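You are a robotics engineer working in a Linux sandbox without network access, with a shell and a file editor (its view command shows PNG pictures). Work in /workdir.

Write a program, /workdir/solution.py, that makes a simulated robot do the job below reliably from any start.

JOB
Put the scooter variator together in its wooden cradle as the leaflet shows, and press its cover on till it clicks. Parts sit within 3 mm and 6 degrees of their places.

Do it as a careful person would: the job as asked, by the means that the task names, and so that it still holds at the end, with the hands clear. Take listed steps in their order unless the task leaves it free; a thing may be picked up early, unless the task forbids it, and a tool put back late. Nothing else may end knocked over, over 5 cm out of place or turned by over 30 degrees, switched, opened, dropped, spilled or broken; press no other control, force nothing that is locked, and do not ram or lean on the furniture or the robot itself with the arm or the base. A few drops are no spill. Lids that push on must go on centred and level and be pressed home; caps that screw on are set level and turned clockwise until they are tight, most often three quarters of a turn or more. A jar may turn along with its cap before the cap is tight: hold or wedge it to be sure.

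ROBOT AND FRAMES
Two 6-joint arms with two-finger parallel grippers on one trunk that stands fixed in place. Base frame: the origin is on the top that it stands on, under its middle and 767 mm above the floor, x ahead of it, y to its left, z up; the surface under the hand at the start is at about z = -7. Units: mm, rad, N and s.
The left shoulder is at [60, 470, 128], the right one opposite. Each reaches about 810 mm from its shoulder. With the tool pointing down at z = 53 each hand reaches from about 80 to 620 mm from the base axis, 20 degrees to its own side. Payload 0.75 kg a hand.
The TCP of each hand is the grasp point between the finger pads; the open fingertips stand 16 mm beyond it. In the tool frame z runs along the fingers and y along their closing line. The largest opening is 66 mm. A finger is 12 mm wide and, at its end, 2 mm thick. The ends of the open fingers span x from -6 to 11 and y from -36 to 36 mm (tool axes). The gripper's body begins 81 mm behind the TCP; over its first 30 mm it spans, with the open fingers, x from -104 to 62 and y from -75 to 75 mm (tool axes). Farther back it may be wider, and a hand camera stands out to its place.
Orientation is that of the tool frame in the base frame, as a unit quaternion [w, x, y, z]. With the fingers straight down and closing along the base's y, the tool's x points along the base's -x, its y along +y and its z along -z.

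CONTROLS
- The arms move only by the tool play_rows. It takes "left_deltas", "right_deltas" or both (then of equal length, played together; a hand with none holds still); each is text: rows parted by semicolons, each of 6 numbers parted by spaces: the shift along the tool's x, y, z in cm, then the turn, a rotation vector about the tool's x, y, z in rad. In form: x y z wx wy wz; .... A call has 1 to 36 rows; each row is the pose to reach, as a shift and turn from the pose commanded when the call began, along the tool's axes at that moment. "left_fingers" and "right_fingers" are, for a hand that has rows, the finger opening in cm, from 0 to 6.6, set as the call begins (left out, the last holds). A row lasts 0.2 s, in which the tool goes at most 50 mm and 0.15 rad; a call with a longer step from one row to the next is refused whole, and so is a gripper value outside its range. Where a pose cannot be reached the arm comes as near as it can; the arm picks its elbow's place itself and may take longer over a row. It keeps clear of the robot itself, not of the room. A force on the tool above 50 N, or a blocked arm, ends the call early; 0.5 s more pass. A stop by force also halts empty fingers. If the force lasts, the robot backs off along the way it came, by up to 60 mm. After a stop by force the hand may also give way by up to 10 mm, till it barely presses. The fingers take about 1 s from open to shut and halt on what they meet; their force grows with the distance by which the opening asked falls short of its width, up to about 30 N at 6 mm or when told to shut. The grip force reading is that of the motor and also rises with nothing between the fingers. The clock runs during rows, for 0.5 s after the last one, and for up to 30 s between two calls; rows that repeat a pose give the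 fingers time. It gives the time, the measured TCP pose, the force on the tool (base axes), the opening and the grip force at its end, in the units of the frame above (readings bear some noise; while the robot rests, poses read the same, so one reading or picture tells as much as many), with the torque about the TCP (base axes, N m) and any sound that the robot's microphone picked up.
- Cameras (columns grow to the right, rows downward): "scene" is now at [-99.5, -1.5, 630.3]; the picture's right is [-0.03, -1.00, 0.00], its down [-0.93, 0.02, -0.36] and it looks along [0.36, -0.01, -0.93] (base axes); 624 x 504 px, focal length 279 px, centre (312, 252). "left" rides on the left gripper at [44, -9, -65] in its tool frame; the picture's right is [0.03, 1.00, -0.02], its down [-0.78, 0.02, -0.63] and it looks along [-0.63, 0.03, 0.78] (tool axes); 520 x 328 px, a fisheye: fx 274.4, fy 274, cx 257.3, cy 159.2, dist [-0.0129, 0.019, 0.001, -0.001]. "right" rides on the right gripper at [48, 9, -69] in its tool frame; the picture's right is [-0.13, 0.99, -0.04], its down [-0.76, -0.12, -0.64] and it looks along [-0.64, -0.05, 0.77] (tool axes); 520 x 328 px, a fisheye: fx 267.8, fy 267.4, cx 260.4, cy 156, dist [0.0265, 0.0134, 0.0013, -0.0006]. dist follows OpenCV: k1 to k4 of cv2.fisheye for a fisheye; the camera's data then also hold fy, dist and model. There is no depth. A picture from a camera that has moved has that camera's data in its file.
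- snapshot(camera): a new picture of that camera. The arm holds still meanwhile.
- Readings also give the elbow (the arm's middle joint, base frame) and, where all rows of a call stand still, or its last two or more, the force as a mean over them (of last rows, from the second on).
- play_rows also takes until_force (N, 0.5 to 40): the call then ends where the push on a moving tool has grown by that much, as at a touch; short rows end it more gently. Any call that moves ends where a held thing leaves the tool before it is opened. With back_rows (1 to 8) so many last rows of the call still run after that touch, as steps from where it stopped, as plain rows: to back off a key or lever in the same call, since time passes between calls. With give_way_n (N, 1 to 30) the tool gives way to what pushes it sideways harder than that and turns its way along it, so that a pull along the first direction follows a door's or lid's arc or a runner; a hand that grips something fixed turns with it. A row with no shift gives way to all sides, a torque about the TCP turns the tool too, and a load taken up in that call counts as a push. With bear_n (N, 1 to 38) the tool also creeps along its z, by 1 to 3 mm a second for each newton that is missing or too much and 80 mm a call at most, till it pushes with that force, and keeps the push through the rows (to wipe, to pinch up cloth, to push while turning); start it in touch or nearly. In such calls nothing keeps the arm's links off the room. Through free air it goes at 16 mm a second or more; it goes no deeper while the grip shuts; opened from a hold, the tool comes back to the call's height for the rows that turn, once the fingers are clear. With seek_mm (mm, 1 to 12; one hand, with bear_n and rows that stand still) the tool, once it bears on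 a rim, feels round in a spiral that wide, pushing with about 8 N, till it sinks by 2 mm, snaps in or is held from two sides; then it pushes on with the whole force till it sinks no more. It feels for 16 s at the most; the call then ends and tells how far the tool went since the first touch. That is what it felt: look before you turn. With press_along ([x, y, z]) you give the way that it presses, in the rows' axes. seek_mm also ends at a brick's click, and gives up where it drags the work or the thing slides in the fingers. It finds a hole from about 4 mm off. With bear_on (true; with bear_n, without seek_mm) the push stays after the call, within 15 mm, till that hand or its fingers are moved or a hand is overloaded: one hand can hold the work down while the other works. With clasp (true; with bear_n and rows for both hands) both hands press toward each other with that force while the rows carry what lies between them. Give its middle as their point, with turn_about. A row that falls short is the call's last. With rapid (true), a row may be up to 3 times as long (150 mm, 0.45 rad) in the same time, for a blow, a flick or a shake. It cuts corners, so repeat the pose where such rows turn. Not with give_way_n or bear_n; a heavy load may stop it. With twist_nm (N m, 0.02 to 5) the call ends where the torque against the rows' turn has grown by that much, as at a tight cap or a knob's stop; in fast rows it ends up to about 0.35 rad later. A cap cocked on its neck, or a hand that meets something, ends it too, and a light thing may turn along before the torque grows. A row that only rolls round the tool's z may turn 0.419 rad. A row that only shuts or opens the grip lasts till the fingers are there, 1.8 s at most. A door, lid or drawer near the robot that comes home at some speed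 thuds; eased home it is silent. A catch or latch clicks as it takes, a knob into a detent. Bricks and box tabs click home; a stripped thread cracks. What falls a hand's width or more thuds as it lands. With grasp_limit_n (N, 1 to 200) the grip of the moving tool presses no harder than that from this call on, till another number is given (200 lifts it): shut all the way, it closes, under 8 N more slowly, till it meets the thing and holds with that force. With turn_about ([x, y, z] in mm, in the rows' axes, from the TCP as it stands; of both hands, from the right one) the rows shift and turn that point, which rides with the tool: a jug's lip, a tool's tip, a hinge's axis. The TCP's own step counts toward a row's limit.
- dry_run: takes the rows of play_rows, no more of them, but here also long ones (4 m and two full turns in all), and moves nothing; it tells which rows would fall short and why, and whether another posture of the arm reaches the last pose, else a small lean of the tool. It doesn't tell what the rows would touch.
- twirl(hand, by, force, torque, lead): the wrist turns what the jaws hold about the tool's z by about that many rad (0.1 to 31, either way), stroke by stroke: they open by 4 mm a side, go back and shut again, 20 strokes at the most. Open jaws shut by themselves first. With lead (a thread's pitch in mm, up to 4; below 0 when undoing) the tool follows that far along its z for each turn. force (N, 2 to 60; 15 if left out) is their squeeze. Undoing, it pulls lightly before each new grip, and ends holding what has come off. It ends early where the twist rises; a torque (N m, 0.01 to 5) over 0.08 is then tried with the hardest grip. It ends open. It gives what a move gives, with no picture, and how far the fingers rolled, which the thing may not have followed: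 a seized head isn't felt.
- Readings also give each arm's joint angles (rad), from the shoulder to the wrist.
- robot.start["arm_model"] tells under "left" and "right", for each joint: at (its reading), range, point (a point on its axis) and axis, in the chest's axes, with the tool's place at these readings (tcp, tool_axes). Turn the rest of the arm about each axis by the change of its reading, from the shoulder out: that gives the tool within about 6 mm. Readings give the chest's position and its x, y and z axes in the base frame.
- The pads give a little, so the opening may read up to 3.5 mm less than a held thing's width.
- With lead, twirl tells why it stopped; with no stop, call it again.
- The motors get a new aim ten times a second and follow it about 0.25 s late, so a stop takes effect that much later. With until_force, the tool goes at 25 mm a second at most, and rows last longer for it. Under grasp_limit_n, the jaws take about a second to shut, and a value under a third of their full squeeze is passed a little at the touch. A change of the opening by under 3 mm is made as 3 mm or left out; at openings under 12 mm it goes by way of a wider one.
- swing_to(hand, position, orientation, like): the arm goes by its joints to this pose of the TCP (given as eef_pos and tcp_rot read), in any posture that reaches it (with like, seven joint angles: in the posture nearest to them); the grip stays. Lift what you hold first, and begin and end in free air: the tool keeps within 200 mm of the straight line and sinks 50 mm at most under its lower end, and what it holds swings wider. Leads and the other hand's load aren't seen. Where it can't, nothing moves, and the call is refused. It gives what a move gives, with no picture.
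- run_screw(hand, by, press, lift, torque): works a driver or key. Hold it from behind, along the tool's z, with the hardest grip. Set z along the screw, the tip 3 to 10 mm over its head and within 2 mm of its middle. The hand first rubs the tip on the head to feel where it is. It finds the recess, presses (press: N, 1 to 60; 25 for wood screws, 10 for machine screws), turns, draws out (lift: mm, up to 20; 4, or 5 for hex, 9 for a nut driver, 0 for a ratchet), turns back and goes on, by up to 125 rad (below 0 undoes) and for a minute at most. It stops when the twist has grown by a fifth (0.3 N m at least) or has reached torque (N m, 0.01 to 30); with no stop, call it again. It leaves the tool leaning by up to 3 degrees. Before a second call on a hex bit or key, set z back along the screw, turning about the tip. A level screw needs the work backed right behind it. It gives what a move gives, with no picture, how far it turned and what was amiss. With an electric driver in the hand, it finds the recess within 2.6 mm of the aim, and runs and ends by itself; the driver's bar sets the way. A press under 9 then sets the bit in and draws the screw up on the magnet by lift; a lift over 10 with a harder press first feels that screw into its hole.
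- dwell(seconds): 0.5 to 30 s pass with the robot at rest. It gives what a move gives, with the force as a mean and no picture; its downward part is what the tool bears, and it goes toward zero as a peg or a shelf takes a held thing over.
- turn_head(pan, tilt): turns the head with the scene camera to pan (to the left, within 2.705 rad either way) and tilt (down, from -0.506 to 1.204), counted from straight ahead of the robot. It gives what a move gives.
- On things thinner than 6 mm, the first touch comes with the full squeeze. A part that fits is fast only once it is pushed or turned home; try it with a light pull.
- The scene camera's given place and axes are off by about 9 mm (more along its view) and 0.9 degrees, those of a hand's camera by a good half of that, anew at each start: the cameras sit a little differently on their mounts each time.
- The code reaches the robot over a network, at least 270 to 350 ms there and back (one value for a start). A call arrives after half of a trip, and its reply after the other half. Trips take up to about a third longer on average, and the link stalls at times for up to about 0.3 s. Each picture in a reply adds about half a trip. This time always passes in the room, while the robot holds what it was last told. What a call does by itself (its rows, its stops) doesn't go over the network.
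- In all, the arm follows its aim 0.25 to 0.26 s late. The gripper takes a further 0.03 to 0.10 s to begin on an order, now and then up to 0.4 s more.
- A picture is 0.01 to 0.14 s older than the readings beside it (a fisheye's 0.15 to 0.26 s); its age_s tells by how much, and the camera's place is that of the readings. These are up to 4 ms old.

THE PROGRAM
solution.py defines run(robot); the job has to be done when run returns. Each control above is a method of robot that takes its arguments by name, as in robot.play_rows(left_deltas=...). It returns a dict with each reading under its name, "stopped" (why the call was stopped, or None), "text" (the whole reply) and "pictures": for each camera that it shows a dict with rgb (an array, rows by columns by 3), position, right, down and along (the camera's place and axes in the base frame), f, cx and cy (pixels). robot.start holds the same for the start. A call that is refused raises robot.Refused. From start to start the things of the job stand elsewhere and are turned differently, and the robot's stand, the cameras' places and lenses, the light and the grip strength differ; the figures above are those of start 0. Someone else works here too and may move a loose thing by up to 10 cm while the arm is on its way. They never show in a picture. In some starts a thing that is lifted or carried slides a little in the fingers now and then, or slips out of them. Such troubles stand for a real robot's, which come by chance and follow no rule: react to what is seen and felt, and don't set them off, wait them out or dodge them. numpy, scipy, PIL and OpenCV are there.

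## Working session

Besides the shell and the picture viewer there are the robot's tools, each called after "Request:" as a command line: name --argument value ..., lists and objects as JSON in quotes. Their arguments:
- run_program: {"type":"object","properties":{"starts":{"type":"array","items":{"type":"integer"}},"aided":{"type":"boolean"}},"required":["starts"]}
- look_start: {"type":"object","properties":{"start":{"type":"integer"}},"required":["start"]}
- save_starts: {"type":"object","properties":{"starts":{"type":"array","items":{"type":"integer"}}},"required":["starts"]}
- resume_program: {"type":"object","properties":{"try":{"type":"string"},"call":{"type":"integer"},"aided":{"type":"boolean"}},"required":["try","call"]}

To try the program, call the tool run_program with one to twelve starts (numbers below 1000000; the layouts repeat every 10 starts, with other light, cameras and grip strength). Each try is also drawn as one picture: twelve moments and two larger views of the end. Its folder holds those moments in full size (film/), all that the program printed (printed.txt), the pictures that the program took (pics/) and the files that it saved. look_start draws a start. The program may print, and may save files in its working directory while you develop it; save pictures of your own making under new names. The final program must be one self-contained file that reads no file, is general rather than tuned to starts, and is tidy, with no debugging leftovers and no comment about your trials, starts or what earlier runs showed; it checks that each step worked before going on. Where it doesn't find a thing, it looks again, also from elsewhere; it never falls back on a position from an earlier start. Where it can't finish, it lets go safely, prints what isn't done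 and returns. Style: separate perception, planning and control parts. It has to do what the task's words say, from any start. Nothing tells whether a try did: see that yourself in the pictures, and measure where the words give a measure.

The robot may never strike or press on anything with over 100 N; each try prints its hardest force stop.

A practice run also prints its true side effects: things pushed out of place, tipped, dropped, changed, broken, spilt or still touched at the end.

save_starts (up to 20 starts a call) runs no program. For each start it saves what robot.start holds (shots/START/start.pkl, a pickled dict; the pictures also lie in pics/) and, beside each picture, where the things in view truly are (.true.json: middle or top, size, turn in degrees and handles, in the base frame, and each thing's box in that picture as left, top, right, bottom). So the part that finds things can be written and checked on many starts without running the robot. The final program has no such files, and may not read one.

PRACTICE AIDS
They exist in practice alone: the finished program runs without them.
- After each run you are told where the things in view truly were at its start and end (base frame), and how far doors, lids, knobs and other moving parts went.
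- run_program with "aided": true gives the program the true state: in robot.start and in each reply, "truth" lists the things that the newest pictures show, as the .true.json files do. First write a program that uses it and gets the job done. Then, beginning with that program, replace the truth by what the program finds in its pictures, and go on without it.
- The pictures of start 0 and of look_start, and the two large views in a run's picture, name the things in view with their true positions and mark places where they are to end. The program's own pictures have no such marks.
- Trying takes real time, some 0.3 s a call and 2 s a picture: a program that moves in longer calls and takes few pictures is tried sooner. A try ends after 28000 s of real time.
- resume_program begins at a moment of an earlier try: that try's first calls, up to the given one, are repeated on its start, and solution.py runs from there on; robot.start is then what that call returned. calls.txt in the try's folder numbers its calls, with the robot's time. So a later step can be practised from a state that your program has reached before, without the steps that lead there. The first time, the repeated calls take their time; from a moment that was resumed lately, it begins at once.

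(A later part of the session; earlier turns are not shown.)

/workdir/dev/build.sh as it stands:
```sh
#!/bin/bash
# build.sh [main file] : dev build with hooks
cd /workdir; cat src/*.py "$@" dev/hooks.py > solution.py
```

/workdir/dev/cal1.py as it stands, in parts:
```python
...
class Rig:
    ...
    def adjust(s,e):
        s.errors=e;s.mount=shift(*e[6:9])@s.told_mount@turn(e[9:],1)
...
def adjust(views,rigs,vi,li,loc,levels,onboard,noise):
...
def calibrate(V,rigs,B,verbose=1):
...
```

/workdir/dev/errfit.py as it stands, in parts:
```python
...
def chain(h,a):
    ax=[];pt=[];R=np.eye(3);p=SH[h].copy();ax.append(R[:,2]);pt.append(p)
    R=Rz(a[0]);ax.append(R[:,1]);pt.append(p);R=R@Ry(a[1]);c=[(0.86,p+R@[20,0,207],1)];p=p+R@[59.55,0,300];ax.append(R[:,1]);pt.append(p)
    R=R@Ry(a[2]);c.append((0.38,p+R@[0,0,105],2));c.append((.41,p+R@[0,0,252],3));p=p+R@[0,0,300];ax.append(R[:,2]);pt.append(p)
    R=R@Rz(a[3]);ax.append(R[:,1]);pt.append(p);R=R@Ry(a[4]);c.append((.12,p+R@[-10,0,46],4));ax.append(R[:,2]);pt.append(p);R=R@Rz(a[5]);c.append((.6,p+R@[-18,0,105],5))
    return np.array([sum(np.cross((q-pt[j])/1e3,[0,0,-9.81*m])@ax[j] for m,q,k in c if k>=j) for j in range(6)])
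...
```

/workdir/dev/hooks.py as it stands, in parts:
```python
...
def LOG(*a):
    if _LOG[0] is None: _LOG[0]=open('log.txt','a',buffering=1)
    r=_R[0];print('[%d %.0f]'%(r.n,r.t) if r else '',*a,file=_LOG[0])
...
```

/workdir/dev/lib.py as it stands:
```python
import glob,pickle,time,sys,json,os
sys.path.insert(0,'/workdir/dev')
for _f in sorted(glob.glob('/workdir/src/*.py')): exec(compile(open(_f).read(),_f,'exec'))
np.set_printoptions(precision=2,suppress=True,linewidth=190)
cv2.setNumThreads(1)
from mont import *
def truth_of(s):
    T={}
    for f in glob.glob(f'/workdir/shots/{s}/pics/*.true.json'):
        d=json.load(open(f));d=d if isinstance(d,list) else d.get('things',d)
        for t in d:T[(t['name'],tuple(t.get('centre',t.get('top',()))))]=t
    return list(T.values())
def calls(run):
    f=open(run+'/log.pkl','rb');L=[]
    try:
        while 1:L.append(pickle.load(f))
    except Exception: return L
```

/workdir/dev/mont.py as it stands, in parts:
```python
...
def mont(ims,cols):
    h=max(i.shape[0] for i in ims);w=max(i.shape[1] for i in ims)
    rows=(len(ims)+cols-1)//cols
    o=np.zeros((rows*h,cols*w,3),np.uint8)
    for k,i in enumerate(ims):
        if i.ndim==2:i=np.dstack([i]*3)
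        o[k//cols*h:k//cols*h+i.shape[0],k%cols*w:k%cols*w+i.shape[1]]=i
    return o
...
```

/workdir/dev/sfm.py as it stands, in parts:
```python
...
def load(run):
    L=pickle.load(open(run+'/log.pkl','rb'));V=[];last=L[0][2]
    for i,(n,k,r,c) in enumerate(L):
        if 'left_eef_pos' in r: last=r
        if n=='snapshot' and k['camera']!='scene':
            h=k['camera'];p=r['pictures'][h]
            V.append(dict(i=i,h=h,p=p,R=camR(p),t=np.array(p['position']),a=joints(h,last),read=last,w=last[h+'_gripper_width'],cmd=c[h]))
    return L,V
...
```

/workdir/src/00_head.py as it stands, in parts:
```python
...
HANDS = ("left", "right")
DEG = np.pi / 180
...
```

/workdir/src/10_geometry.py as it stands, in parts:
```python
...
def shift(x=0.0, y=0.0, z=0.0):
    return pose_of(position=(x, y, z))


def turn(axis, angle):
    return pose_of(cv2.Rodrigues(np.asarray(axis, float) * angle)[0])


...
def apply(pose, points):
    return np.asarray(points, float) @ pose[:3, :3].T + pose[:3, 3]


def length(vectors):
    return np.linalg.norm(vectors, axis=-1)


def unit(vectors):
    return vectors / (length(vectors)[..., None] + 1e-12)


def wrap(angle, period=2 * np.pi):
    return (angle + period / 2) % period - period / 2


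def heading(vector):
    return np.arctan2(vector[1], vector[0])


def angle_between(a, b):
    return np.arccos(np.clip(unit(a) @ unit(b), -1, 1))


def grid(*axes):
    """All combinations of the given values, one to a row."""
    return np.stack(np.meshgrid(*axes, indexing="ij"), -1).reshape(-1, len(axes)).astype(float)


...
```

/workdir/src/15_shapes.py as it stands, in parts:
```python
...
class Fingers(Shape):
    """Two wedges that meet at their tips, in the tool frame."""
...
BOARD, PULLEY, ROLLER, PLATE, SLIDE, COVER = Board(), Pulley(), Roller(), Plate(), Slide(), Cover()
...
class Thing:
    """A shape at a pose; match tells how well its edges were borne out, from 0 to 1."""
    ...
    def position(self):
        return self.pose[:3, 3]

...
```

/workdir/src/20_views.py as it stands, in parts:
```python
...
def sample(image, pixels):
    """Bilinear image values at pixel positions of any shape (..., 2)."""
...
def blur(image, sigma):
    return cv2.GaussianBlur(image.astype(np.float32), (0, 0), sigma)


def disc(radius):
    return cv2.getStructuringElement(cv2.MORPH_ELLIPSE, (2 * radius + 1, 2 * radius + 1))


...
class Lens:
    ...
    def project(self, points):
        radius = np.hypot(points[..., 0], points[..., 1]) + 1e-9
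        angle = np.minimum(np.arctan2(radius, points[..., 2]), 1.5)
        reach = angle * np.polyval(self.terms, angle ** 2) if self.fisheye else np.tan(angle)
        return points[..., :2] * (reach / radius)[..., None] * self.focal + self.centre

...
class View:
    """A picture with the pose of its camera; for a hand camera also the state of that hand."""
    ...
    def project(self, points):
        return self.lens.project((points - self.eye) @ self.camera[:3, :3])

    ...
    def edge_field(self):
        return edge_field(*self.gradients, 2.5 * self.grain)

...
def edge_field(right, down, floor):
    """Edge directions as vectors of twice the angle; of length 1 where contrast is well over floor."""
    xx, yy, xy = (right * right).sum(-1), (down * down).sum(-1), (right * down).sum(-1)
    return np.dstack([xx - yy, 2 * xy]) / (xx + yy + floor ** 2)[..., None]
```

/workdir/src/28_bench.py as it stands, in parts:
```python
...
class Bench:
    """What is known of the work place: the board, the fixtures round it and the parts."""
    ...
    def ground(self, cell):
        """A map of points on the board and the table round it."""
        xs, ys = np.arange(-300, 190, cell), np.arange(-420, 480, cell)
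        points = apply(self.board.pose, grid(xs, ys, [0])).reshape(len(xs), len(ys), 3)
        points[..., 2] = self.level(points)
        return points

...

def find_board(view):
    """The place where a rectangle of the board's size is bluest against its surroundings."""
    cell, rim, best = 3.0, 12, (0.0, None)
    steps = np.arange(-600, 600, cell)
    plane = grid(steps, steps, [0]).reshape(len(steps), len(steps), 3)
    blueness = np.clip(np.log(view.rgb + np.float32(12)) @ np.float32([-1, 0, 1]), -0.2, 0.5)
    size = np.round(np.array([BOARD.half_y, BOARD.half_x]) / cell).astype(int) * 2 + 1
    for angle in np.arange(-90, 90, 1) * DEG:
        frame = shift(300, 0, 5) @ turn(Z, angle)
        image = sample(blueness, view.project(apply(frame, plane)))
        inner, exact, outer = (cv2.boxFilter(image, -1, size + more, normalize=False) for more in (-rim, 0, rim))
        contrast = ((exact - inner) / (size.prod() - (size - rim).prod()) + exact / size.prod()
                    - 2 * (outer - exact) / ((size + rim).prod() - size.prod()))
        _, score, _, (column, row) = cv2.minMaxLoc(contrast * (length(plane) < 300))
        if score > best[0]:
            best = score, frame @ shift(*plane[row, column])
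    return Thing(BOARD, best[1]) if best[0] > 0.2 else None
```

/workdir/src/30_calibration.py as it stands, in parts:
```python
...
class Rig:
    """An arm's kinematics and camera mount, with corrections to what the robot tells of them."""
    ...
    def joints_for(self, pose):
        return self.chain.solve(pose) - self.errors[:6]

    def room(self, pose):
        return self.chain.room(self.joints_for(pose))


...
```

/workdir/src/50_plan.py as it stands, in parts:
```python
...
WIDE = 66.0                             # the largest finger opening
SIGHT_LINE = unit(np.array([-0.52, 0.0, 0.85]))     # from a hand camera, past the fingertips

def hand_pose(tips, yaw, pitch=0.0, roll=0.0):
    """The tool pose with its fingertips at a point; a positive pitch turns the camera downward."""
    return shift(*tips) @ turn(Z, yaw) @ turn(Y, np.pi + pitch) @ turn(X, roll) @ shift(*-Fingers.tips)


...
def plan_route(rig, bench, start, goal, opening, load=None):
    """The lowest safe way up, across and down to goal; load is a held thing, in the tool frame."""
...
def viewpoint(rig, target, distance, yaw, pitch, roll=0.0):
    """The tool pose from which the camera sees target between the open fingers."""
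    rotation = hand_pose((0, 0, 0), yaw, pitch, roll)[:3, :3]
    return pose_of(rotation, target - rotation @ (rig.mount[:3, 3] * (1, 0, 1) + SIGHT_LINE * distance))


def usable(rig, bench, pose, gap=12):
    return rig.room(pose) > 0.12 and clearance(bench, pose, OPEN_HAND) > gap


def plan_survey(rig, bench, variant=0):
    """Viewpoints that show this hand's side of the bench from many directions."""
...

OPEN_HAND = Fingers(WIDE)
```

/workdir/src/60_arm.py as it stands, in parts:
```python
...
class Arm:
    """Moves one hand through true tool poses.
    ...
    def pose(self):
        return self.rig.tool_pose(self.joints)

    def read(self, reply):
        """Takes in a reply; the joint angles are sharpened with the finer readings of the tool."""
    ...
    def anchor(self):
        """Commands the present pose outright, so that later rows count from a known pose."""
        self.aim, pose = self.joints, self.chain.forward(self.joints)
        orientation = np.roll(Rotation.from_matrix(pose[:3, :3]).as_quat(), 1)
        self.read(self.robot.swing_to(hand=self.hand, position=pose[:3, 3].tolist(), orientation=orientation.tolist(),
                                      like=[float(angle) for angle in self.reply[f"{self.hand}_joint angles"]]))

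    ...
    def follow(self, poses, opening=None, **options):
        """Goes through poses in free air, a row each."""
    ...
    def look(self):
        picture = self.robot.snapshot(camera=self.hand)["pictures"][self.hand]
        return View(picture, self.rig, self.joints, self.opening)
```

```bash
cd /workdir; ls runs/011_start22 runs/011_start22/film; cat runs/011_start22/log.txt; cut -c1-200 runs/011_start22/calls.txt | head -40; cat dev/mont.py; cat runs/011_start22/printed.txt | head -50
```

```text
runs/011_start22:
calls.txt
film
film.png
log.pkl
log.txt
pics
printed.txt
rec.pkl
solution.py
survey.pkl

runs/011_start22/film:
00_0s.png
01_14s.png
02_29s.png
03_49s.png
04_62s.png
05_73s.png
06_88s.png
07_101s.png
08_114s.png
09_135s.png
10_151s.png
11_166s.png
[4 14] no route
[4 14] no route
[4 14] no route
[4 14] no route
[5 16] [ 0.7  12.12  8.05 -0.03 -0.43  1.19] [ 3.2  11.98  7.54  1.33  2.58  3.19]
[33 67] [-0.01 19.82  8.63 -0.38  1.08 -0.68] [ 0.75 12.94  5.43  3.01  2.57  3.87]
[105 166] end; cpu 4
1 4.0 s swing_to
2 7.3 s play_rows
3 8.3 s swing_to
4 13.8 s play_rows
5 16.0 s play_rows
6 21.5 s play_rows
7 21.8 s snapshot
8 26.0 s play_rows
9 26.4 s snapshot
10 29.4 s play_rows
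11 29.7 s snapshot
12 32.5 s play_rows
13 32.9 s snapshot
14 35.7 s play_rows
15 36.0 s snapshot
16 39.1 s play_rows
17 39.4 s snapshot
18 42.0 s play_rows
19 42.4 s snapshot
20 46.0 s play_rows
21 46.3 s snapshot
22 49.1 s play_rows
23 49.5 s snapshot
24 52.3 s play_rows
25 52.6 s snapshot
26 55.4 s play_rows
27 55.8 s snapshot
28 58.8 s play_rows
29 59.1 s snapshot
30 62.4 s play_rows
31 62.7 s snapshot
32 67.1 s play_rows
33 67.5 s snapshot
34 73.1 s play_rows
35 74.3 s play_rows
36 75.6 s play_rows
37 76.8 s play_rows
38 78.1 s play_rows
39 79.3 s play_rows
40 80.6 s play_rows
import cv2,numpy as np,sys
def mont(ims,cols):
    h=max(i.shape[0] for i in ims);w=max(i.shape[1] for i in ims)
    rows=(len(ims)+cols-1)//cols
    o=np.zeros((rows*h,cols*w,3),np.uint8)
    for k,i in enumerate(ims):
        if i.ndim==2:i=np.dstack([i]*3)
        o[k//cols*h:k//cols*h+i.shape[0],k%cols*w:k%cols*w+i.shape[1]]=i
    return o
def rect(v,origin,e1,e2,r1,r2,s,step=10,gamma=.7,img=None):
    a=np.arange(r1[0],r1[1],1/s);b=np.arange(r2[0],r2[1],1/s)
    if img is None:
        P=origin+a[None,:,None]*e1+b[:,None,None]*e2
        img=cv2.remap((255*(v.rgb[...,::-1]/255.)**gamma).astype(np.uint8),v.project(P).astype('f'),None,cv2.INTER_CUBIC)
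    o=img.copy()
    for x in range(int(np.ceil(r1[0]/step))*step,int(r1[1]),step):
        c=int(round((x-r1[0])*s));cv2.line(o,(c,0),(c,len(b)),(0,255,0),1);cv2.putText(img,str(x),(c+2,12),0,.4,(0,0,255));cv2.putText(o,str(x),(c+2,12),0,.4,(0,0,255))
    for y in range(int(np.ceil(r2[0]/step))*step,int(r2[1]),step):
        c=int(round((y-r2[0])*s));cv2.line(o,(0,c),(len(a),c),(0,255,0),1);cv2.putText(img,str(y),(2,c-2),0,.4,(0,0,255));cv2.putText(o,str(y),(2,c-2),0,.4,(0,0,255))
    return cv2.addWeighted(img,.75,o,.25,0)
def crop(v,centre,half,size,pts=(),gamma=.75,text=None):
    u=v.project(np.asarray(centre,float));s=size/(2*half*v.lens.focal[0]/np.linalg.norm(v.eye-centre))
    M=np.array([[-s,0,size/2+s*u[0]],[0,-s,size/2+s*u[1]]])
    im=cv2.warpAffine((255*(v.rgb[...,::-1]/255.)**gamma).astype(np.uint8),M,(size,size),flags=cv2.INTER_CUBIC)
    for P,col in zip(pts,[(0,0,255),(0,255,0),(255,255,0),(255,0,255)]*5):
        for p in P: q=M@[p[0],p[1],1];cv2.circle(im,(int(q[0]*16),int(q[1]*16)),12,col,-1,cv2.LINE_AA,4)
    if text: cv2.putText(im,text,(3,13),0,.45,(0,0,0),3);cv2.putText(im,text,(3,13),0,.45,(0,255,255),1)
    return im
```

View /workdir/runs/011_start22/film.png

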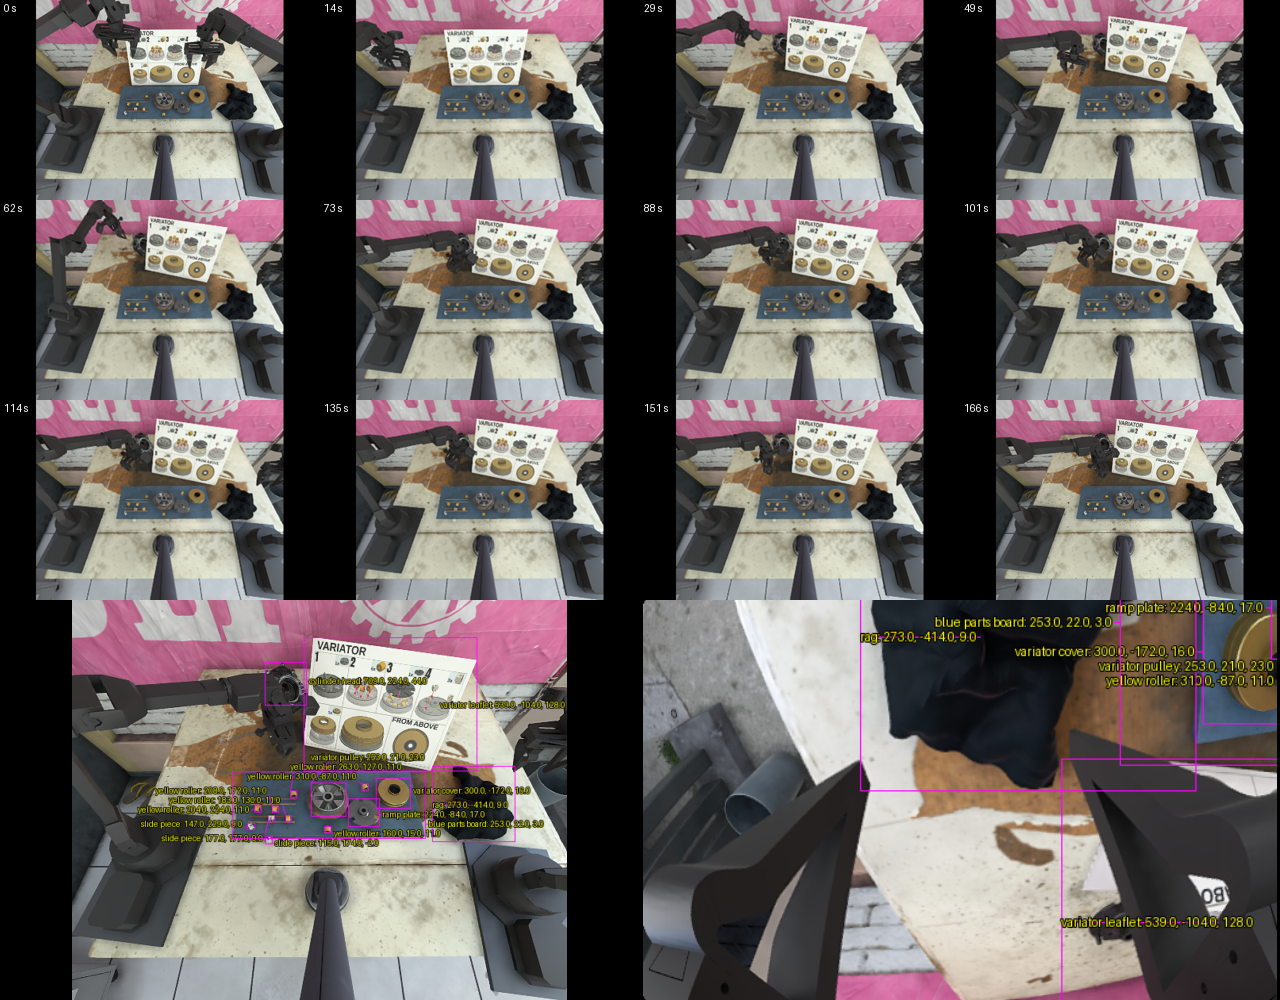

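```bash
cd /workdir; export OMP_NUM_THREADS=1 OPENBLAS_NUM_THREADS=1; cat > dev/t.py <<'E'
from lib import *
for r in ['007_start20','011_start21','011_start22','011_start23','011_start24','011_start26','011_start28']:
    V,st=pickle.load(open(f'runs/{r}/survey.pkl','rb'))
    b=find_board(View(st['pictures']['scene']))
    print(r,len(V),b.position,heading(b.pose[:,0])/DEG,[ (t['name'],t.get('centre',t.get('top')),t.get('yaw_deg',t.get('turn'))) for t in st['truth'] if 'board' in t['name'] or 'mat' in t['name']])
print(st['truth'])
E
python dev/t.py
```

```text
007_start20 28 [303.   9.   5.] 0.0 [('blue parts board', [302.0, 24.0, 5.0], None)]
011_start21 28 [269.7  30.    5. ] 6.0 [('blue parts board', [270.0, 32.0, 11.0], None)]
011_start22 14 [397.59 214.49   5.  ] -83.0 [('blue parts board', [253.0, 22.0, 3.0], None)]
011_start23 28 [270.55  34.03   5.  ] 4.0 [('blue parts board', [287.0, 28.0, 11.0], None)]
011_start24 28 [237.51  20.58   5.  ] 6.0 [('blue parts board', [245.0, 34.0, 4.0], None)]
011_start26 28 [301.91  78.21   5.  ] 3.0 [('blue parts board', [287.0, 97.0, 8.0], None)]
011_start28 28 [268.44  41.93   5.  ] 6.0 [('blue parts board', [260.0, 46.0, 6.0], None)]
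[{'name': 'yellow roller', 'centre': [149.0, 246.0, 14.0], 'size': [17.0, 17.0, 13.0], 'yaw': -137.0, 'tilt': 90, 'foot_top_z': [4.0, 24.0]}, {'name': 'yellow roller', 'centre': [184.0, 202.0, 14.0], 'size': [17.0, 17.0, 13.0], 'yaw': -83.0, 'tilt': 90, 'foot_top_z': [4.0, 24.0]}, {'name': 'yellow roller', 'centre': [189.0, 155.0, 14.0], 'size': [17.0, 17.0, 13.0], 'yaw': -173.0, 'tilt': 90, 'foot_top_z': [4.0, 24.0]}, {'name': 'yellow roller', 'centre': [212.0, 267.0, 14.0], 'size': [17.0, 17.0, 13.0], 'yaw': 172.0, 'tilt': 90, 'foot_top_z': [4.0, 24.0]}, {'name': 'yellow roller', 'centre': [221.0, 204.0, 14.0], 'size': [17.0, 17.0, 13.0], 'yaw': 175.0, 'tilt': 90, 'foot_top_z': [4.0, 24.0]}, {'name': 'yellow roller', 'centre': [247.0, 161.0, 14.0], 'size': [17.0, 17.0, 13.0], 'yaw': 11.0, 'tilt': 90, 'foot_top_z': [4.0, 24.0]}, {'name': 'ramp plate', 'centre': [225.0, -71.0, 21.0], 'size': [89.0, 89.0, 12.0], 'yaw': -100.0, 'tilt': 0, 'foot_top_z': [15.0, 26.0]}, {'name': 'slide piece', 'centre': [178.0, 271.0, 12.0], 'size': [12.0, 14.0, 14.0], 'yaw': 179.0, 'tilt': 0, 'foot_top_z': [5.0, 20.0]}, {'name': 'slide piece', 'centre': [256.0, 334.0, 1.0], 'size': [12.0, 14.0, 14.0], 'yaw': -105.0, 'tilt': 0, 'foot_top_z': [-6.0, 8.0]}, {'name': 'slide piece', 'centre': [349.0, 41.0, 12.0], 'size': [12.0, 14.0, 14.0], 'yaw': 105.0, 'tilt': 0, 'foot_top_z': [5.0, 20.0]}, {'name': 'variator cover', 'centre': [342.0, -157.0, 20.0], 'size': [101.0, 101.0, 29.0], 'yaw': 9.0, 'tilt': 0, 'foot_top_z': [5.0, 34.0]}, {'name': 'variator pulley', 'centre': [260.0, 46.0, 27.0], 'size': [104.0, 104.0, 39.0], 'yaw': -83.0, 'tilt': 0, 'foot_top_z': [7.0, 46.0]}, {'name': 'blue parts board', 'centre': [260.0, 46.0, 6.0], 'size': [539.0, 221.0, 25.0], 'yaw': -83.0, 'tilt': 0, 'foot_top_z':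 [-6.0, 19.0]}, {'name': 'variator leaflet', 'centre': [487.0, 53.0, 117.0], 'size': [389.0, 178.0, 246.0], 'yaw': -84.0, 'tilt': 0, 'foot_top_z': [-6.0, 239.0]}, {'name': 'rag', 'centre': [283.0, -389.0, 12.0], 'corners': [[440.0, -356.0, -5.0], [239.0, -264.0, 2.0], [196.0, -426.0, 5.0], [363.0, -489.0, 6.0]], 'top_z': 42.0, 'own_corners': [[277.0, -379.0, 3.0], [311.0, -401.0, -6.0], [440.0, -356.0, -5.0], [211.0, -316.0, -1.0]], 'lies_open': 0.45}]
```

```bash
cd /workdir; export OMP_NUM_THREADS=1 OPENBLAS_NUM_THREADS=1; cat > dev/t.py <<'E'
from lib import *
ims=[]
for r in ['011_start22','011_start21','011_start23']:
    V,st=pickle.load(open(f'runs/{r}/survey.pkl','rb'))
    rgb=st['pictures']['scene']['rgb']
    bl=np.clip(np.log(rgb + np.float32(12)) @ np.float32([-1, 0, 1]), -0.5, 0.7)
    ims+=[rgb[...,::-1],((bl+.5)/1.2*255).astype(np.uint8)]
cv2.imwrite('view/a.png',mont(ims[::2]+ims[1::2],3))
E
python dev/t.py
```

```text
(no output)
```

View /workdir/view/a.png

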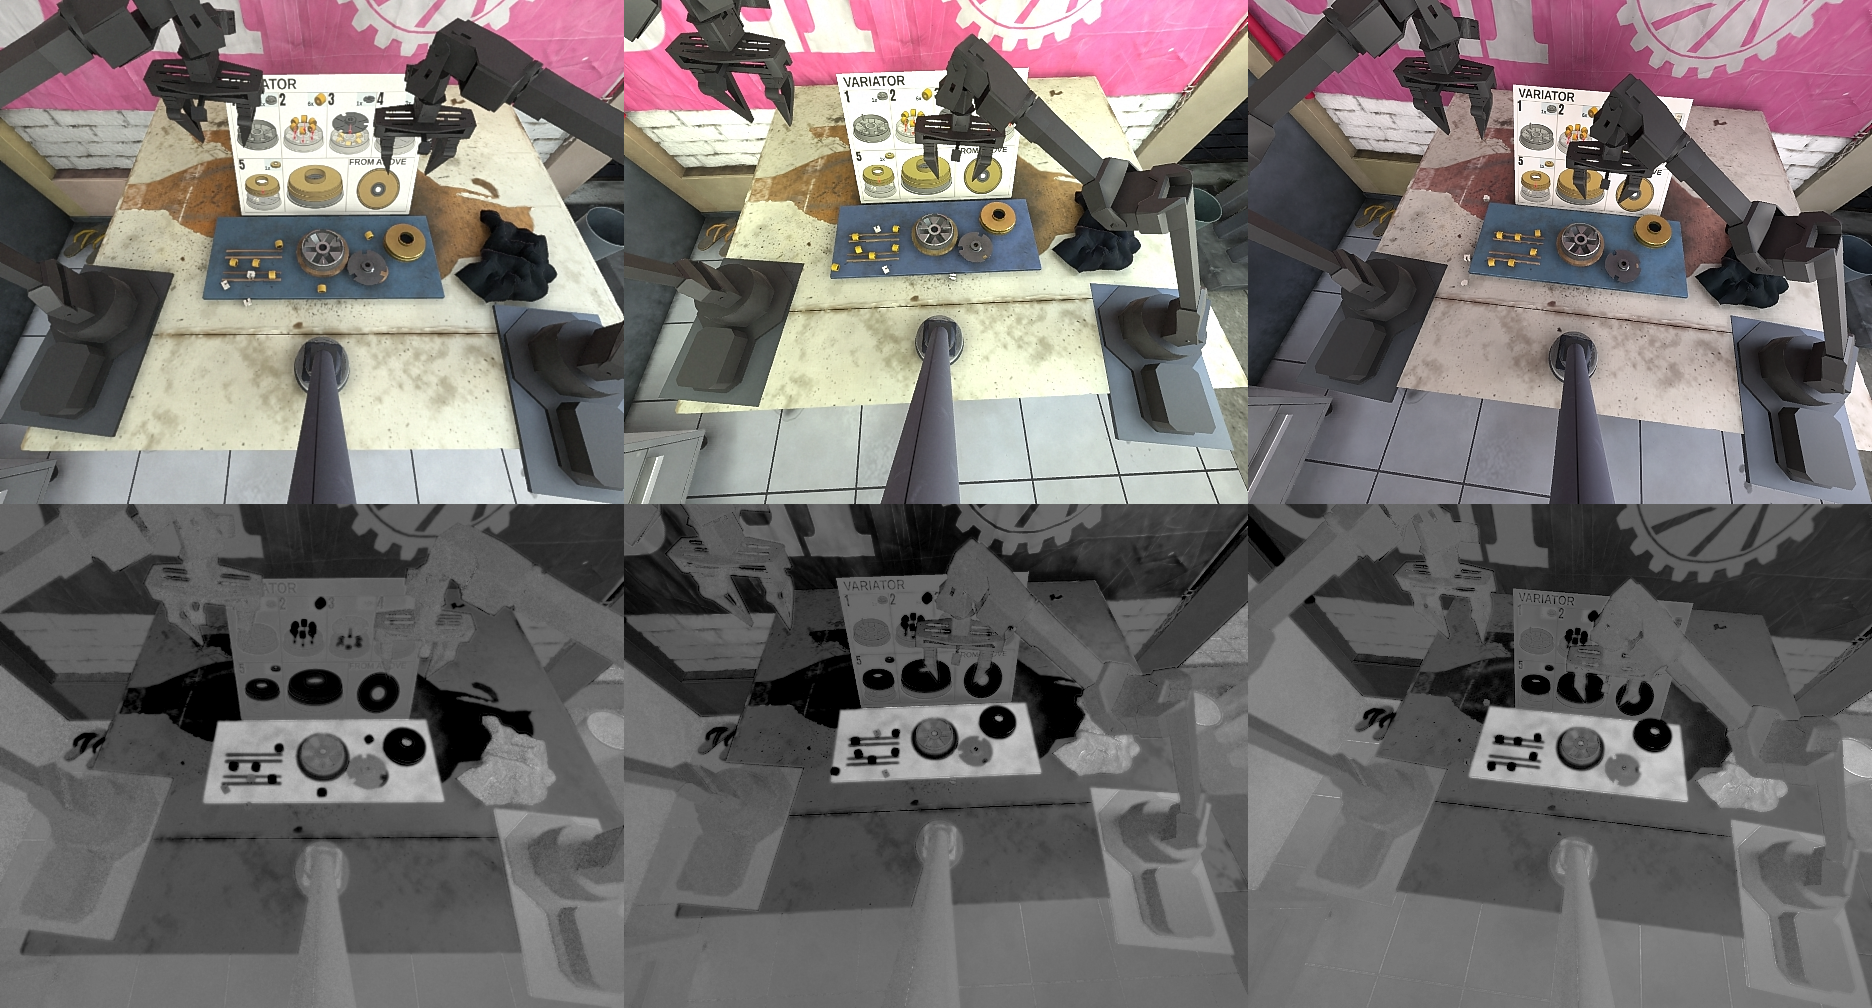

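```bash
cd /workdir; export OMP_NUM_THREADS=1 OPENBLAS_NUM_THREADS=1; python - <<'E'
s=open('src/28_bench.py').read()
i=s.index('def find_board')
s=s[:i]+'''def blueness(view):
    return blur(np.log(view.rgb + np.float32(12)) @ np.float32([-1, 0, 1]), 0.8)


def find_board(view):
    """The blue patch whose outline comes closest to a rectangle of the board's size."""
    cell, best = 3.0, (0.35, None)
    steps = np.arange(-750, 750, cell)
    plane = grid(steps, steps, [0]).reshape(len(steps), len(steps), 3) + (300, 0, 5)
    image = sample(blueness(view), view.project(plane))
    for threshold in np.arange(-0.2, 1.0, 0.04):
        mask = cv2.morphologyEx(np.uint8(image > threshold), cv2.MORPH_OPEN, disc(1))
        for outline in cv2.findContours(mask, cv2.RETR_EXTERNAL, cv2.CHAIN_APPROX_SIMPLE)[0]:
            if cv2.contourArea(outline) * cell ** 2 < BOARD.half_x * BOARD.half_y:
                continue
            corners = cv2.boxPoints(cv2.minAreaRect(outline))[:, ::-1] * cell + plane[0, 0, :2]
            short, long = sorted(np.diff(corners[:3], axis=0), key=length)
            sizes = np.array([length(short), length(long)])
            unfilled = 1 - cv2.contourArea(cv2.convexHull(outline)) * cell ** 2 / sizes.prod()
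            misfit = np.abs(np.log(sizes / (2 * BOARD.half_x, 2 * BOARD.half_y))).sum() + 3 * unfilled
            if misfit < best[0]:
                best = misfit, shift(*corners.mean(0), plane[0, 0, 2]) @ turn(Z, wrap(heading(short), np.pi))
    return None if best[1] is None else Thing(BOARD, best[1], match=1 - best[0])


'''
open('src/28_bench.py','w').write(s)
E
cat > dev/t.py <<'E'
from lib import *
S=[(s,pickle.load(open(f'shots/{s}/start.pkl','rb')),truth_of(s)) for s in range(20)]
for r in ['007_start20','011_start21','011_start22','011_start23','011_start24','011_start26','011_start28']:
    V,st=pickle.load(open(f'runs/{r}/survey.pkl','rb'));S.append((r,st,st['truth']))
for s,st,T in S:
    t0=time.time();b=find_board(View(st['pictures']['scene']));t=[t for t in T if 'board' in t['name']][0]
    print(s,b.position[:2]-t['centre'][:2],round(heading(b.pose[:,0])/DEG-t['yaw']-90,1),round(b.match,2),t['size'],round(time.time()-t0,2))
E
python dev/t.py
```

```text
0 [12.85  6.  ] -0.1 0.92 [534.0, 219.0, 25.0] 0.05
1 [ 11.88 -15.17] -1.2 0.92 [531.0, 218.0, 25.0] 0.04
2 [-10.43  -4.52] 0.9 0.94 [538.0, 221.0, 25.0] 0.03
3 [-3.2  2.9] 0.5 0.9 [559.0, 230.0, 26.0] 0.03
4 [21.06  1.37] -0.1 0.92 [545.0, 224.0, 25.0] 0.03
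5 [10.33 -4.6 ] -0.3 0.81 [549.0, 225.0, 25.0] 0.03Traceback (most recent call last):
  File "/workdir/dev/t.py", line 6, in <module>
    t0=time.time();b=find_board(View(st['pictures']['scene']));t=[t for t in T if 'board' in t['name']][0]
                                                                 ~~~~~~~~~~~~~~~~~~~~~~~~~~~~~~~~~~~~~~^^^
IndexError: list index out of range
```

```bash
cd /workdir; export OMP_NUM_THREADS=1 OPENBLAS_NUM_THREADS=1; sed -i "s/t=\[t for t in T if 'board' in t\['name'\]\]\[0\]/t=([t for t in T if 'board' in t['name']]+[t for t in T if 'pulley' in t['name']])[0]/" dev/t.py; python dev/t.py
```

```text
0 [12.85  6.  ] -0.1 0.92 [534.0, 219.0, 25.0] 0.05
1 [ 11.88 -15.17] -1.2 0.92 [531.0, 218.0, 25.0] 0.03
2 [-10.43  -4.52] 0.9 0.94 [538.0, 221.0, 25.0] 0.03
3 [-3.2  2.9] 0.5 0.9 [559.0, 230.0, 26.0] 0.03
4 [21.06  1.37] -0.1 0.92 [545.0, 224.0, 25.0] 0.03
5 [10.33 -4.6 ] -0.3 0.81 [549.0, 225.0, 25.0] 0.03Traceback (most recent call last):
  File "/workdir/dev/t.py", line 6, in <module>
    t0=time.time();b=find_board(View(st['pictures']['scene']));t=([t for t in T if 'board' in t['name']]+[t for t in T if 'pulley' in t['name']])[0]
                                                                 ~~~~~~~~~~~~~~~~~~~~~~~~~~~~~~~~~~~~~~~~~~~~~~~~~~~~~~~~~~~~~~~~~~~~~~~~~~~~~~~~^^^
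IndexError: list index out of range
```

```bash
cd /workdir; export OMP_NUM_THREADS=1 OPENBLAS_NUM_THREADS=1; ls shots/6/pics; head -c 600 shots/6/pics/*scene.true.json; sed -i "s/^for s,st,T in S:/for s,st,T in S[6:]:\n    if not any('board' in t['name'] for t in T): b=find_board(View(st['pictures']['scene']));print(s,b and (b.position,b.match));continue/" dev/t.py; python dev/t.py
```

```text
000_left.json
000_left.png
000_left.true.json
000_right.json
000_right.png
000_right.true.json
000_scene.json
000_scene.png
000_scene.true.json
{"time_s": 0.0, "things": [{"name": "yellow roller", "centre": [167.0, 275.0, 16.0], "size": [17.0, 17.0, 14.0], "yaw": -140.0, "tilt": 90, "foot_top_z": [6.0, 26.0], "box": [274, 267, 280, 274]}, {"name": "yellow roller", "centre": [234.0, 255.0, 16.0], "size": [17.0, 17.0, 14.0], "yaw": -8.0, "tilt": 90, "foot_top_z": [6.0, 26.0], "box": [291, 251, 299, 259]}, {"name": "yellow roller", "centre": [219.0, 207.0, 16.0], "size": [17.0, 17.0, 14.0], "yaw": -85.0, "tilt": 90, "foot_top_z": [6.0, 26.0], "box": [304, 262, 312, 270]}, {"name": "yellow roller", "centre": [269.0, 296.0, 16.0], "size": 6 (array([285.32,  96.02,   5.  ]), np.float64(0.950650613998048))
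7 [  0.18 -18.91] -0.6 0.86 [542.0, 223.0, 25.0] 0.03
8 [-14.18   0.29] -0.7 0.88 [539.0, 221.0, 25.0] 0.03
9 [ 12.94 -10.35] 0.4 0.84 [549.0, 225.0, 25.0] 0.03
10 [-8.98 11.98] -0.8 0.96 [534.0, 219.0, 25.0] 0.03
11 [10.72  1.58] -0.2 0.95 [531.0, 218.0, 25.0] 0.02
12 [5.84 8.63] 0.1 0.92 [538.0, 221.0, 25.0] 0.03
13 [ 5.22 -2.48] 1.4 0.83 [559.0, 230.0, 26.0] 0.03
14 [-5.35 -7.04] 0.7 0.92 [545.0, 224.0, 25.0] 0.03
15 [-5.36  8.4 ] 0.2 0.87 [549.0, 225.0, 25.0] 0.02
16 (array([282.51,  93.  ,   5.  ]), np.float64(0.9279589715302102))
17 [4.99 1.94] -0.4 0.9 [542.0, 223.0, 25.0] 0.03
18 [6.3  0.28] -0.1 0.84 [539.0, 221.0, 25.0] 0.03
19 [ 1.97 13.05] 1.0 0.86 [549.0, 225.0, 25.0] 0.03
007_start20 [  2.5 -15. ] 1.0 0.94 [534.0, 219.0, 25.0] 0.03
011_start21 [ 1.84 -2.2 ] -1.0 0.94 [531.0, 218.0, 25.0] 0.03
011_start22 [19.17  2.62] 1.1 0.84 [538.0, 221.0, 25.0] 0.03
011_start23 [-16.1    8.03] 0.9 0.95 [559.0, 230.0, 26.0] 0.03
011_start24 [ -7.64 -10.77] 0.1 0.9 [545.0, 224.0, 25.0] 0.03
011_start26 [16.19 -4.78] -0.8 0.83 [543.0, 223.0, 25.0] 0.03
011_start28 [10.8  -3.24] -0.9 0.87 [539.0, 221.0, 25.0] 0.03
```

View /workdir/shots/6/pics/000_scene.png

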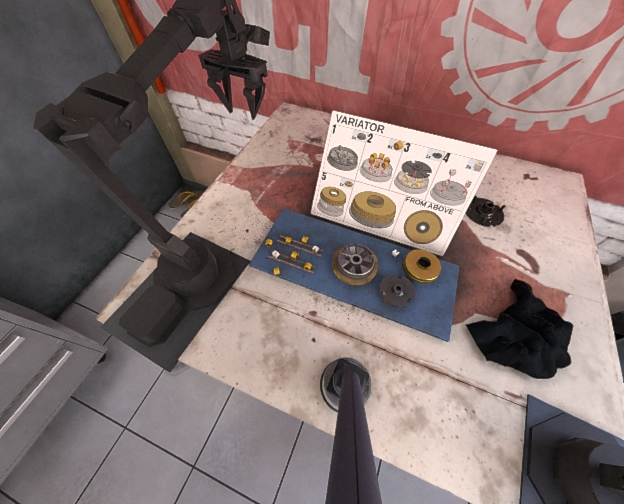

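```bash
cd /workdir; export OMP_NUM_THREADS=1 OPENBLAS_NUM_THREADS=1; cat >> dev/lib.py <<'E'
RUNS=['007_start20','011_start21','011_start23','011_start24','011_start26','011_start28']
def survey(r,cal=True):
    V,st=pickle.load(open(f'/workdir/runs/{r}/survey.pkl','rb'))
    rigs={h:Rig(st,h) for h in HANDS}
    bench=Bench(find_board(View(st['pictures']['scene'])),[g.chain.shoulder for g in rigs.values()])
    if cal:
        e,bench.table=pickle.load(open(f'/workdir/runs/{r}/cal.pkl','rb'))
        for h in HANDS: rigs[h].adjust(e[h])
    return [View(p,rigs[h],j,o) for h,p,j,o in V],bench,rigs,st
E
cat > dev/cal2.py <<'E'
from lib import *
for r in sys.argv[1:]:
    views,bench,rigs,st=survey(r,False);t=time.time()
    try: calibrate(views,bench)
    except Exception as e: print(r,repr(e));import traceback;traceback.print_exc();continue
    T=[t for t in st['truth'] if 'board' in t['name']][0]
    print(r,round(time.time()-t),'s table',round(bench.table,2),T['foot_top_z'])
    for h in HANDS: print('  ',h,rigs[h].errors*np.repeat([1e3,1e3,1,1e3],3))
    pickle.dump(({h:rigs[h].errors for h in HANDS},bench.table),open(f'runs/{r}/cal.pkl','wb'))
E
(python dev/cal2.py 007_start20 011_start21 011_start23 > /tmp/a.txt 2>&1 & python dev/cal2.py 011_start24 011_start26 011_start28 > /tmp/b.txt 2>&1; wait); cat /tmp/a.txt /tmp/b.txt
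```

```text
007_start20 10 s table -7.16 [-7.0, 18.0]
   left [ 1.63 -1.37  1.98  3.59 14.91 14.6   1.73  1.42 -1.61 -0.09  0.65 -1.43]
   right [ 1.45  3.16  2.85  3.46 -1.2  19.07 -3.6   0.32 -1.3   1.02 -7.7  -5.47]
011_start21 9 s table -1.24 [-1.0, 24.0]
   left [ -7.88  -1.82   2.67   8.91 -30.47  66.38   1.57   1.09   6.86  -6.72  -5.24   1.82]
   right [-29.64  -2.88  -0.35  60.76  12.89  14.24   5.74  -2.13   2.43   3.45   6.39   3.32]
011_start23 10 s table -4.0 [-2.0, 24.0]
   left [  9.7   11.31   3.62 -36.25 -27.8   29.76  11.81  -2.27  -6.82   7.8    9.47   6.3 ]
   right [  0.5    8.67   5.02 -13.08 -15.75 -14.18   1.27   5.03   5.11  -1.78  -2.44  -0.97]
011_start24 10 s table -7.87 [-8.0, 17.0]
   left [-2.17 -2.34  5.06 27.9  21.5  12.2  -3.31 -1.75  0.41 -4.98 -3.63  2.54]
   right [ 18.    -8.41   6.03 -25.16 -17.92 -32.74   6.65   1.1   -7.89   0.71  -2.16  -2.56]
011_start26 9 s table -4.25 [-5.0, 21.0]
   left [ 36.87   2.94  -4.15 -60.92  47.24  54.09  -6.28   3.8   -1.02   1.84  -1.13  -3.84]
   right [ 1.43 -4.29 -6.02 19.35 -2.56 22.53 -0.95 -1.74  0.36 -0.84  4.18  6.1 ]
011_start28 10 s table -5.91 [-6.0, 19.0]
   left [  9.49  -0.94  -5.25  10.13   4.79 -17.65   1.69   1.46   0.73  -3.05   8.03  -1.85]
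   right [  2.34   7.12  -4.41  22.48 -59.16  -8.49   4.05  -1.63  10.13   4.86  -7.95   1.14]
```

```bash
cd /workdir; export OMP_NUM_THREADS=1 OPENBLAS_NUM_THREADS=1; cat > dev/t.py <<'E'
from lib import *
ims=[]
for r in ['011_start23','011_start28']:
    views,bench,rigs,st=survey(r)
    T=[t for t in st['truth'] if 'board' in t['name']][0]
    bench.board=Thing(BOARD,shift(*T['centre'][:2],bench.table+11)@turn(Z,(T['yaw']+90)*DEG),T['size'][0]/534)
    t0=time.time()
    g=bench.ground(1.0)+(0,0,14)
    acc=0;W=0;F=0
    for v in views:
        px=v.project(g);sight=v.eye-g;d=length(sight)
        w=((sample(v.clear,px)>.99)*np.clip(sight[...,2]/d-.4,0,1)*(200/d)**4).astype('f')
        im=sample(np.sqrt(v.rgb+np.float32(16))*24,px)
        acc=acc+im*w[...,None];W=W+w
        b=blur(im,.6)
        F=F+edge_field(*[cv2.Scharr(b,-1,*o,scale=1/32) for o in ((1,0),(0,1))],2.5*v.grain)*w[...,None]
    print(time.time()-t0)
    m=(acc/(W[...,None]+1e-6)/24)**2-16
    ims+=[np.clip(m,0,255).astype(np.uint8)[::-1,::-1,::-1],(np.clip(length(F)/(W+.05),0,1)*255).astype(np.uint8)[::-1,::-1]]
cv2.imwrite('view/a.png',mont(ims,2))
E
python dev/t.py
```

```text
2.326535701751709
2.1707921028137207
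```

View /workdir/view/a.png

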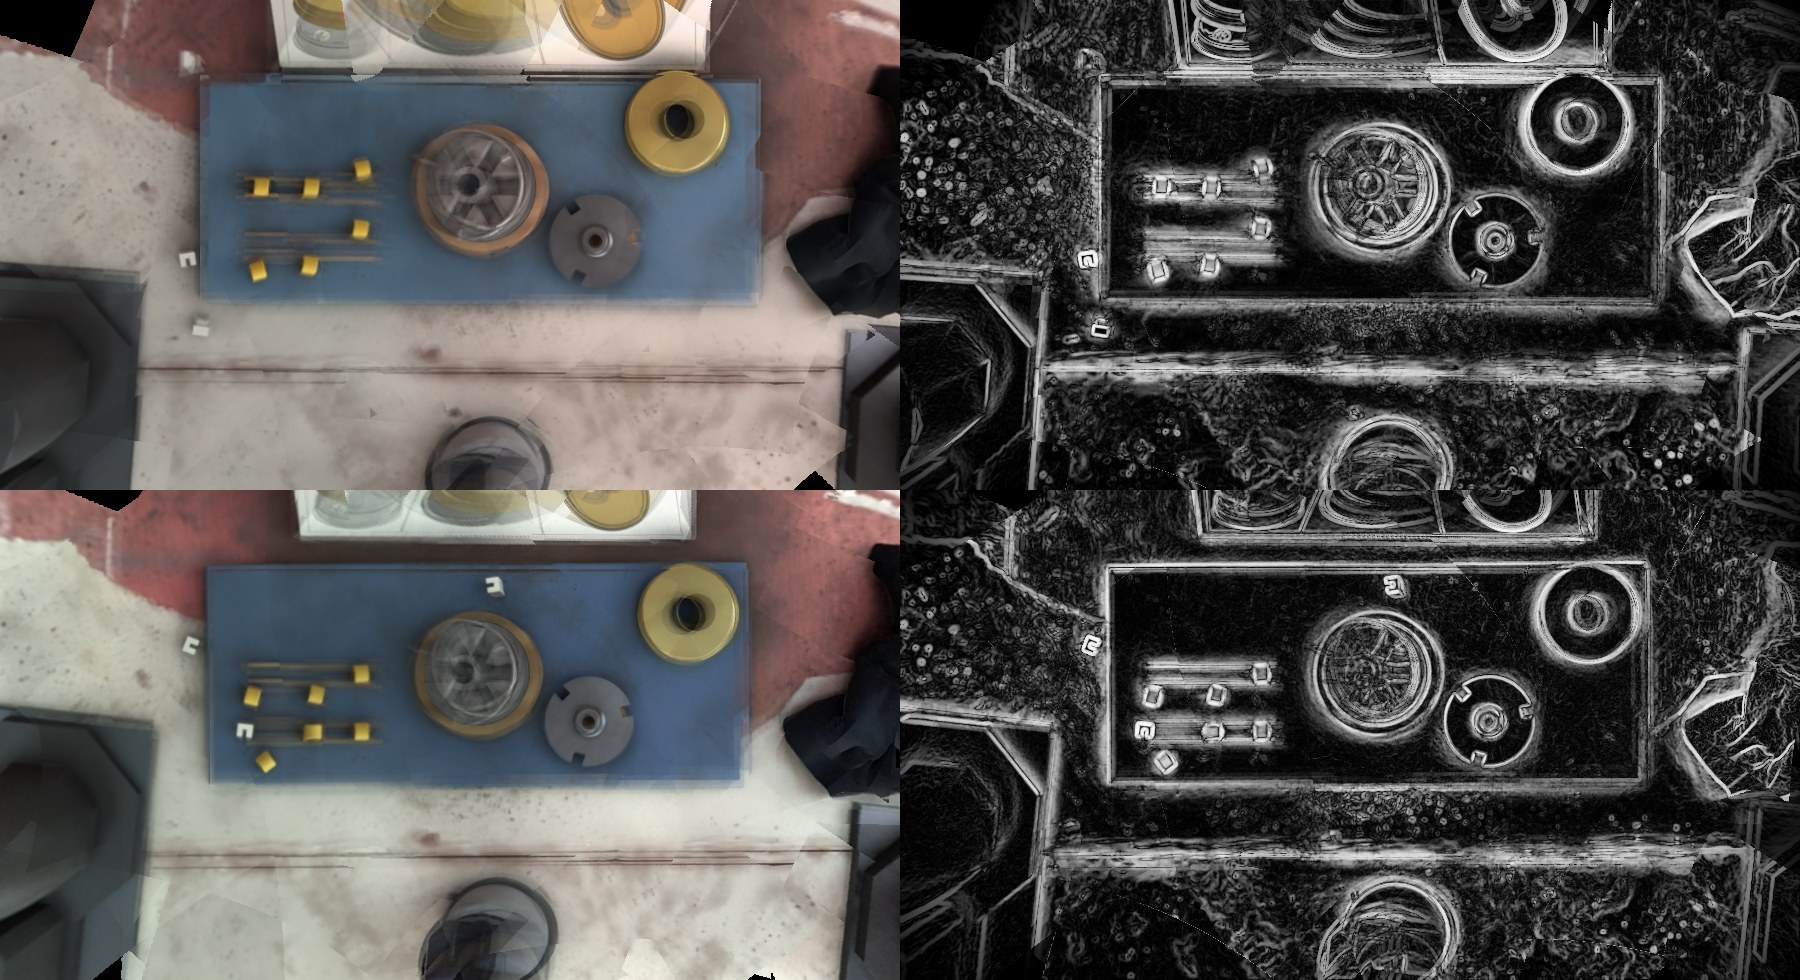

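```bash
cd /workdir; export OMP_NUM_THREADS=1 OPENBLAS_NUM_THREADS=1; python - <<'E'
s=open('src/50_plan.py').read()
s=s.replace('''OPEN_HAND = Fingers(WIDE)

''','''def plan_looks(rig, bench, start, target, count, nearest=135):
    """Viewpoints that show a point from different sides, with little travel between them."""
    options = []
    for distance, yaw, pitch, roll in grid(nearest + np.array([0, 30, 70]), np.arange(12) * 30 * DEG,
                                           (-0.3, 0.0, 0.3, 0.6), (-0.4, 0.0, 0.4)):
        pose = viewpoint(rig, target, distance, yaw, pitch, roll)
        sight = unit(apply(pose, rig.mount[:3, 3]) - target)
        if rig.room(pose) > 0.12 and sight[2] > 0.6:
            options.append((pose, sight, rig.joints_for(pose), distance / 150 + abs(sight[2] - 0.83)))
    poses, sights, joints = [], [], rig.joints_for(start)
    while options and len(poses) < count:
        options.sort(key=lambda option: min([0.8, *(angle_between(option[1], s) for s in sights)])
                     - option[3] - 0.08 * length(option[2] - joints))
        while options:
            pose, sight, reached, _ = options.pop()
            if usable(rig, bench, pose) and bench.distance(target + np.outer(range(25, 120, 5), sight)).min() > 5:
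                poses, sights, joints = [*poses, pose], [*sights, sight], reached
                break
    return poses

''')
s=s.replace('''SIGHT_LINE = ''','''OPEN_HAND = Fingers(WIDE)
SIGHT_LINE = ''',1)
open('src/50_plan.py','w').write(s)
E
cat > dev/x3.py <<'E'
def run(robot):
    arms={h:Arm(robot,h) for h in HANDS}
    board=find_board(View(robot.start['pictures']['scene']))
    bench=Bench(board,[a.chain.shoulder for a in arms.values()]);views=[];T={}
    def note():
        for t in robot.truth or []:
            if 'centre' in t:T[(t['name'],round(t['centre'][0]/4),round(t['centre'][1]/4))]=t
    def go(a,p,more=()):
        r=plan_route(a.rig,bench,a.pose,p,WIDE)
        if r is None: LOG('no route');return False
        a.follow(r+list(more));return True
    park={h:hand_pose((290,440*s,170),0) for h,s in zip(HANDS,(1,-1))}
    note()
    for h,a in arms.items():
        a.anchor();go(a,park[h])
    for h in ('right','left'):
        a=arms[h]
        for p in plan_survey(a.rig,bench):
            if go(a,p): views.append(a.look());note()
        if h=='right': go(a,park[h])
    pack=lambda views:[(v.rig.hand,v.picture,v.joints,v.opening) for v in views]
    TT=list(T.values())
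    _pk.dump((pack(views),dict(robot.start,truth=TT)),open('survey.pkl','wb'))
    calibrate(views,bench)
    _pk.dump(({h:arms[h].rig.errors for h in HANDS},bench.table),open('cal.pkl','wb'))
    for t in TT:
        c=t['centre'];n=t['name']
        if 'pulley' in n: bench.pulley=Thing(PULLEY,shift(c[0],c[1],t['foot_top_z'][1]-10),1.03)
        if 'plate' in n: bench.loose.append(Thing(PLATE,shift(c[0],c[1],t['foot_top_z'][0]),1.03))
        if 'cover' in n: bench.loose.append(Thing(COVER,shift(c[0],c[1],t['foot_top_z'][0]),1.03))
        if 'roller' in n: bench.loose.append(Thing(ROLLER,shift(*c),1.2))
        if 'slide' in n: bench.loose.append(Thing(SLIDE,shift(*c),1.2))
    close=[];a=arms['left']
    for t in [t for t in bench.loose if t.shape is SLIDE]+[t for t in bench.loose if t.shape is ROLLER][:1]+[bench.pulley]:
        if t is None: continue
        t0=_tm.process_time();P=plan_looks(a.rig,bench,a.pose,t.position,3);LOG(len(P),_tm.process_time()-t0)
        close.append((t.shape.name,t.position,pack([a.look() for p in P if go(a,p)])))
    _pk.dump(close,open('close.pkl','wb'))
E
dev/build.sh dev/x3.py; python -c "import solution"
```

```text
(no output)
```

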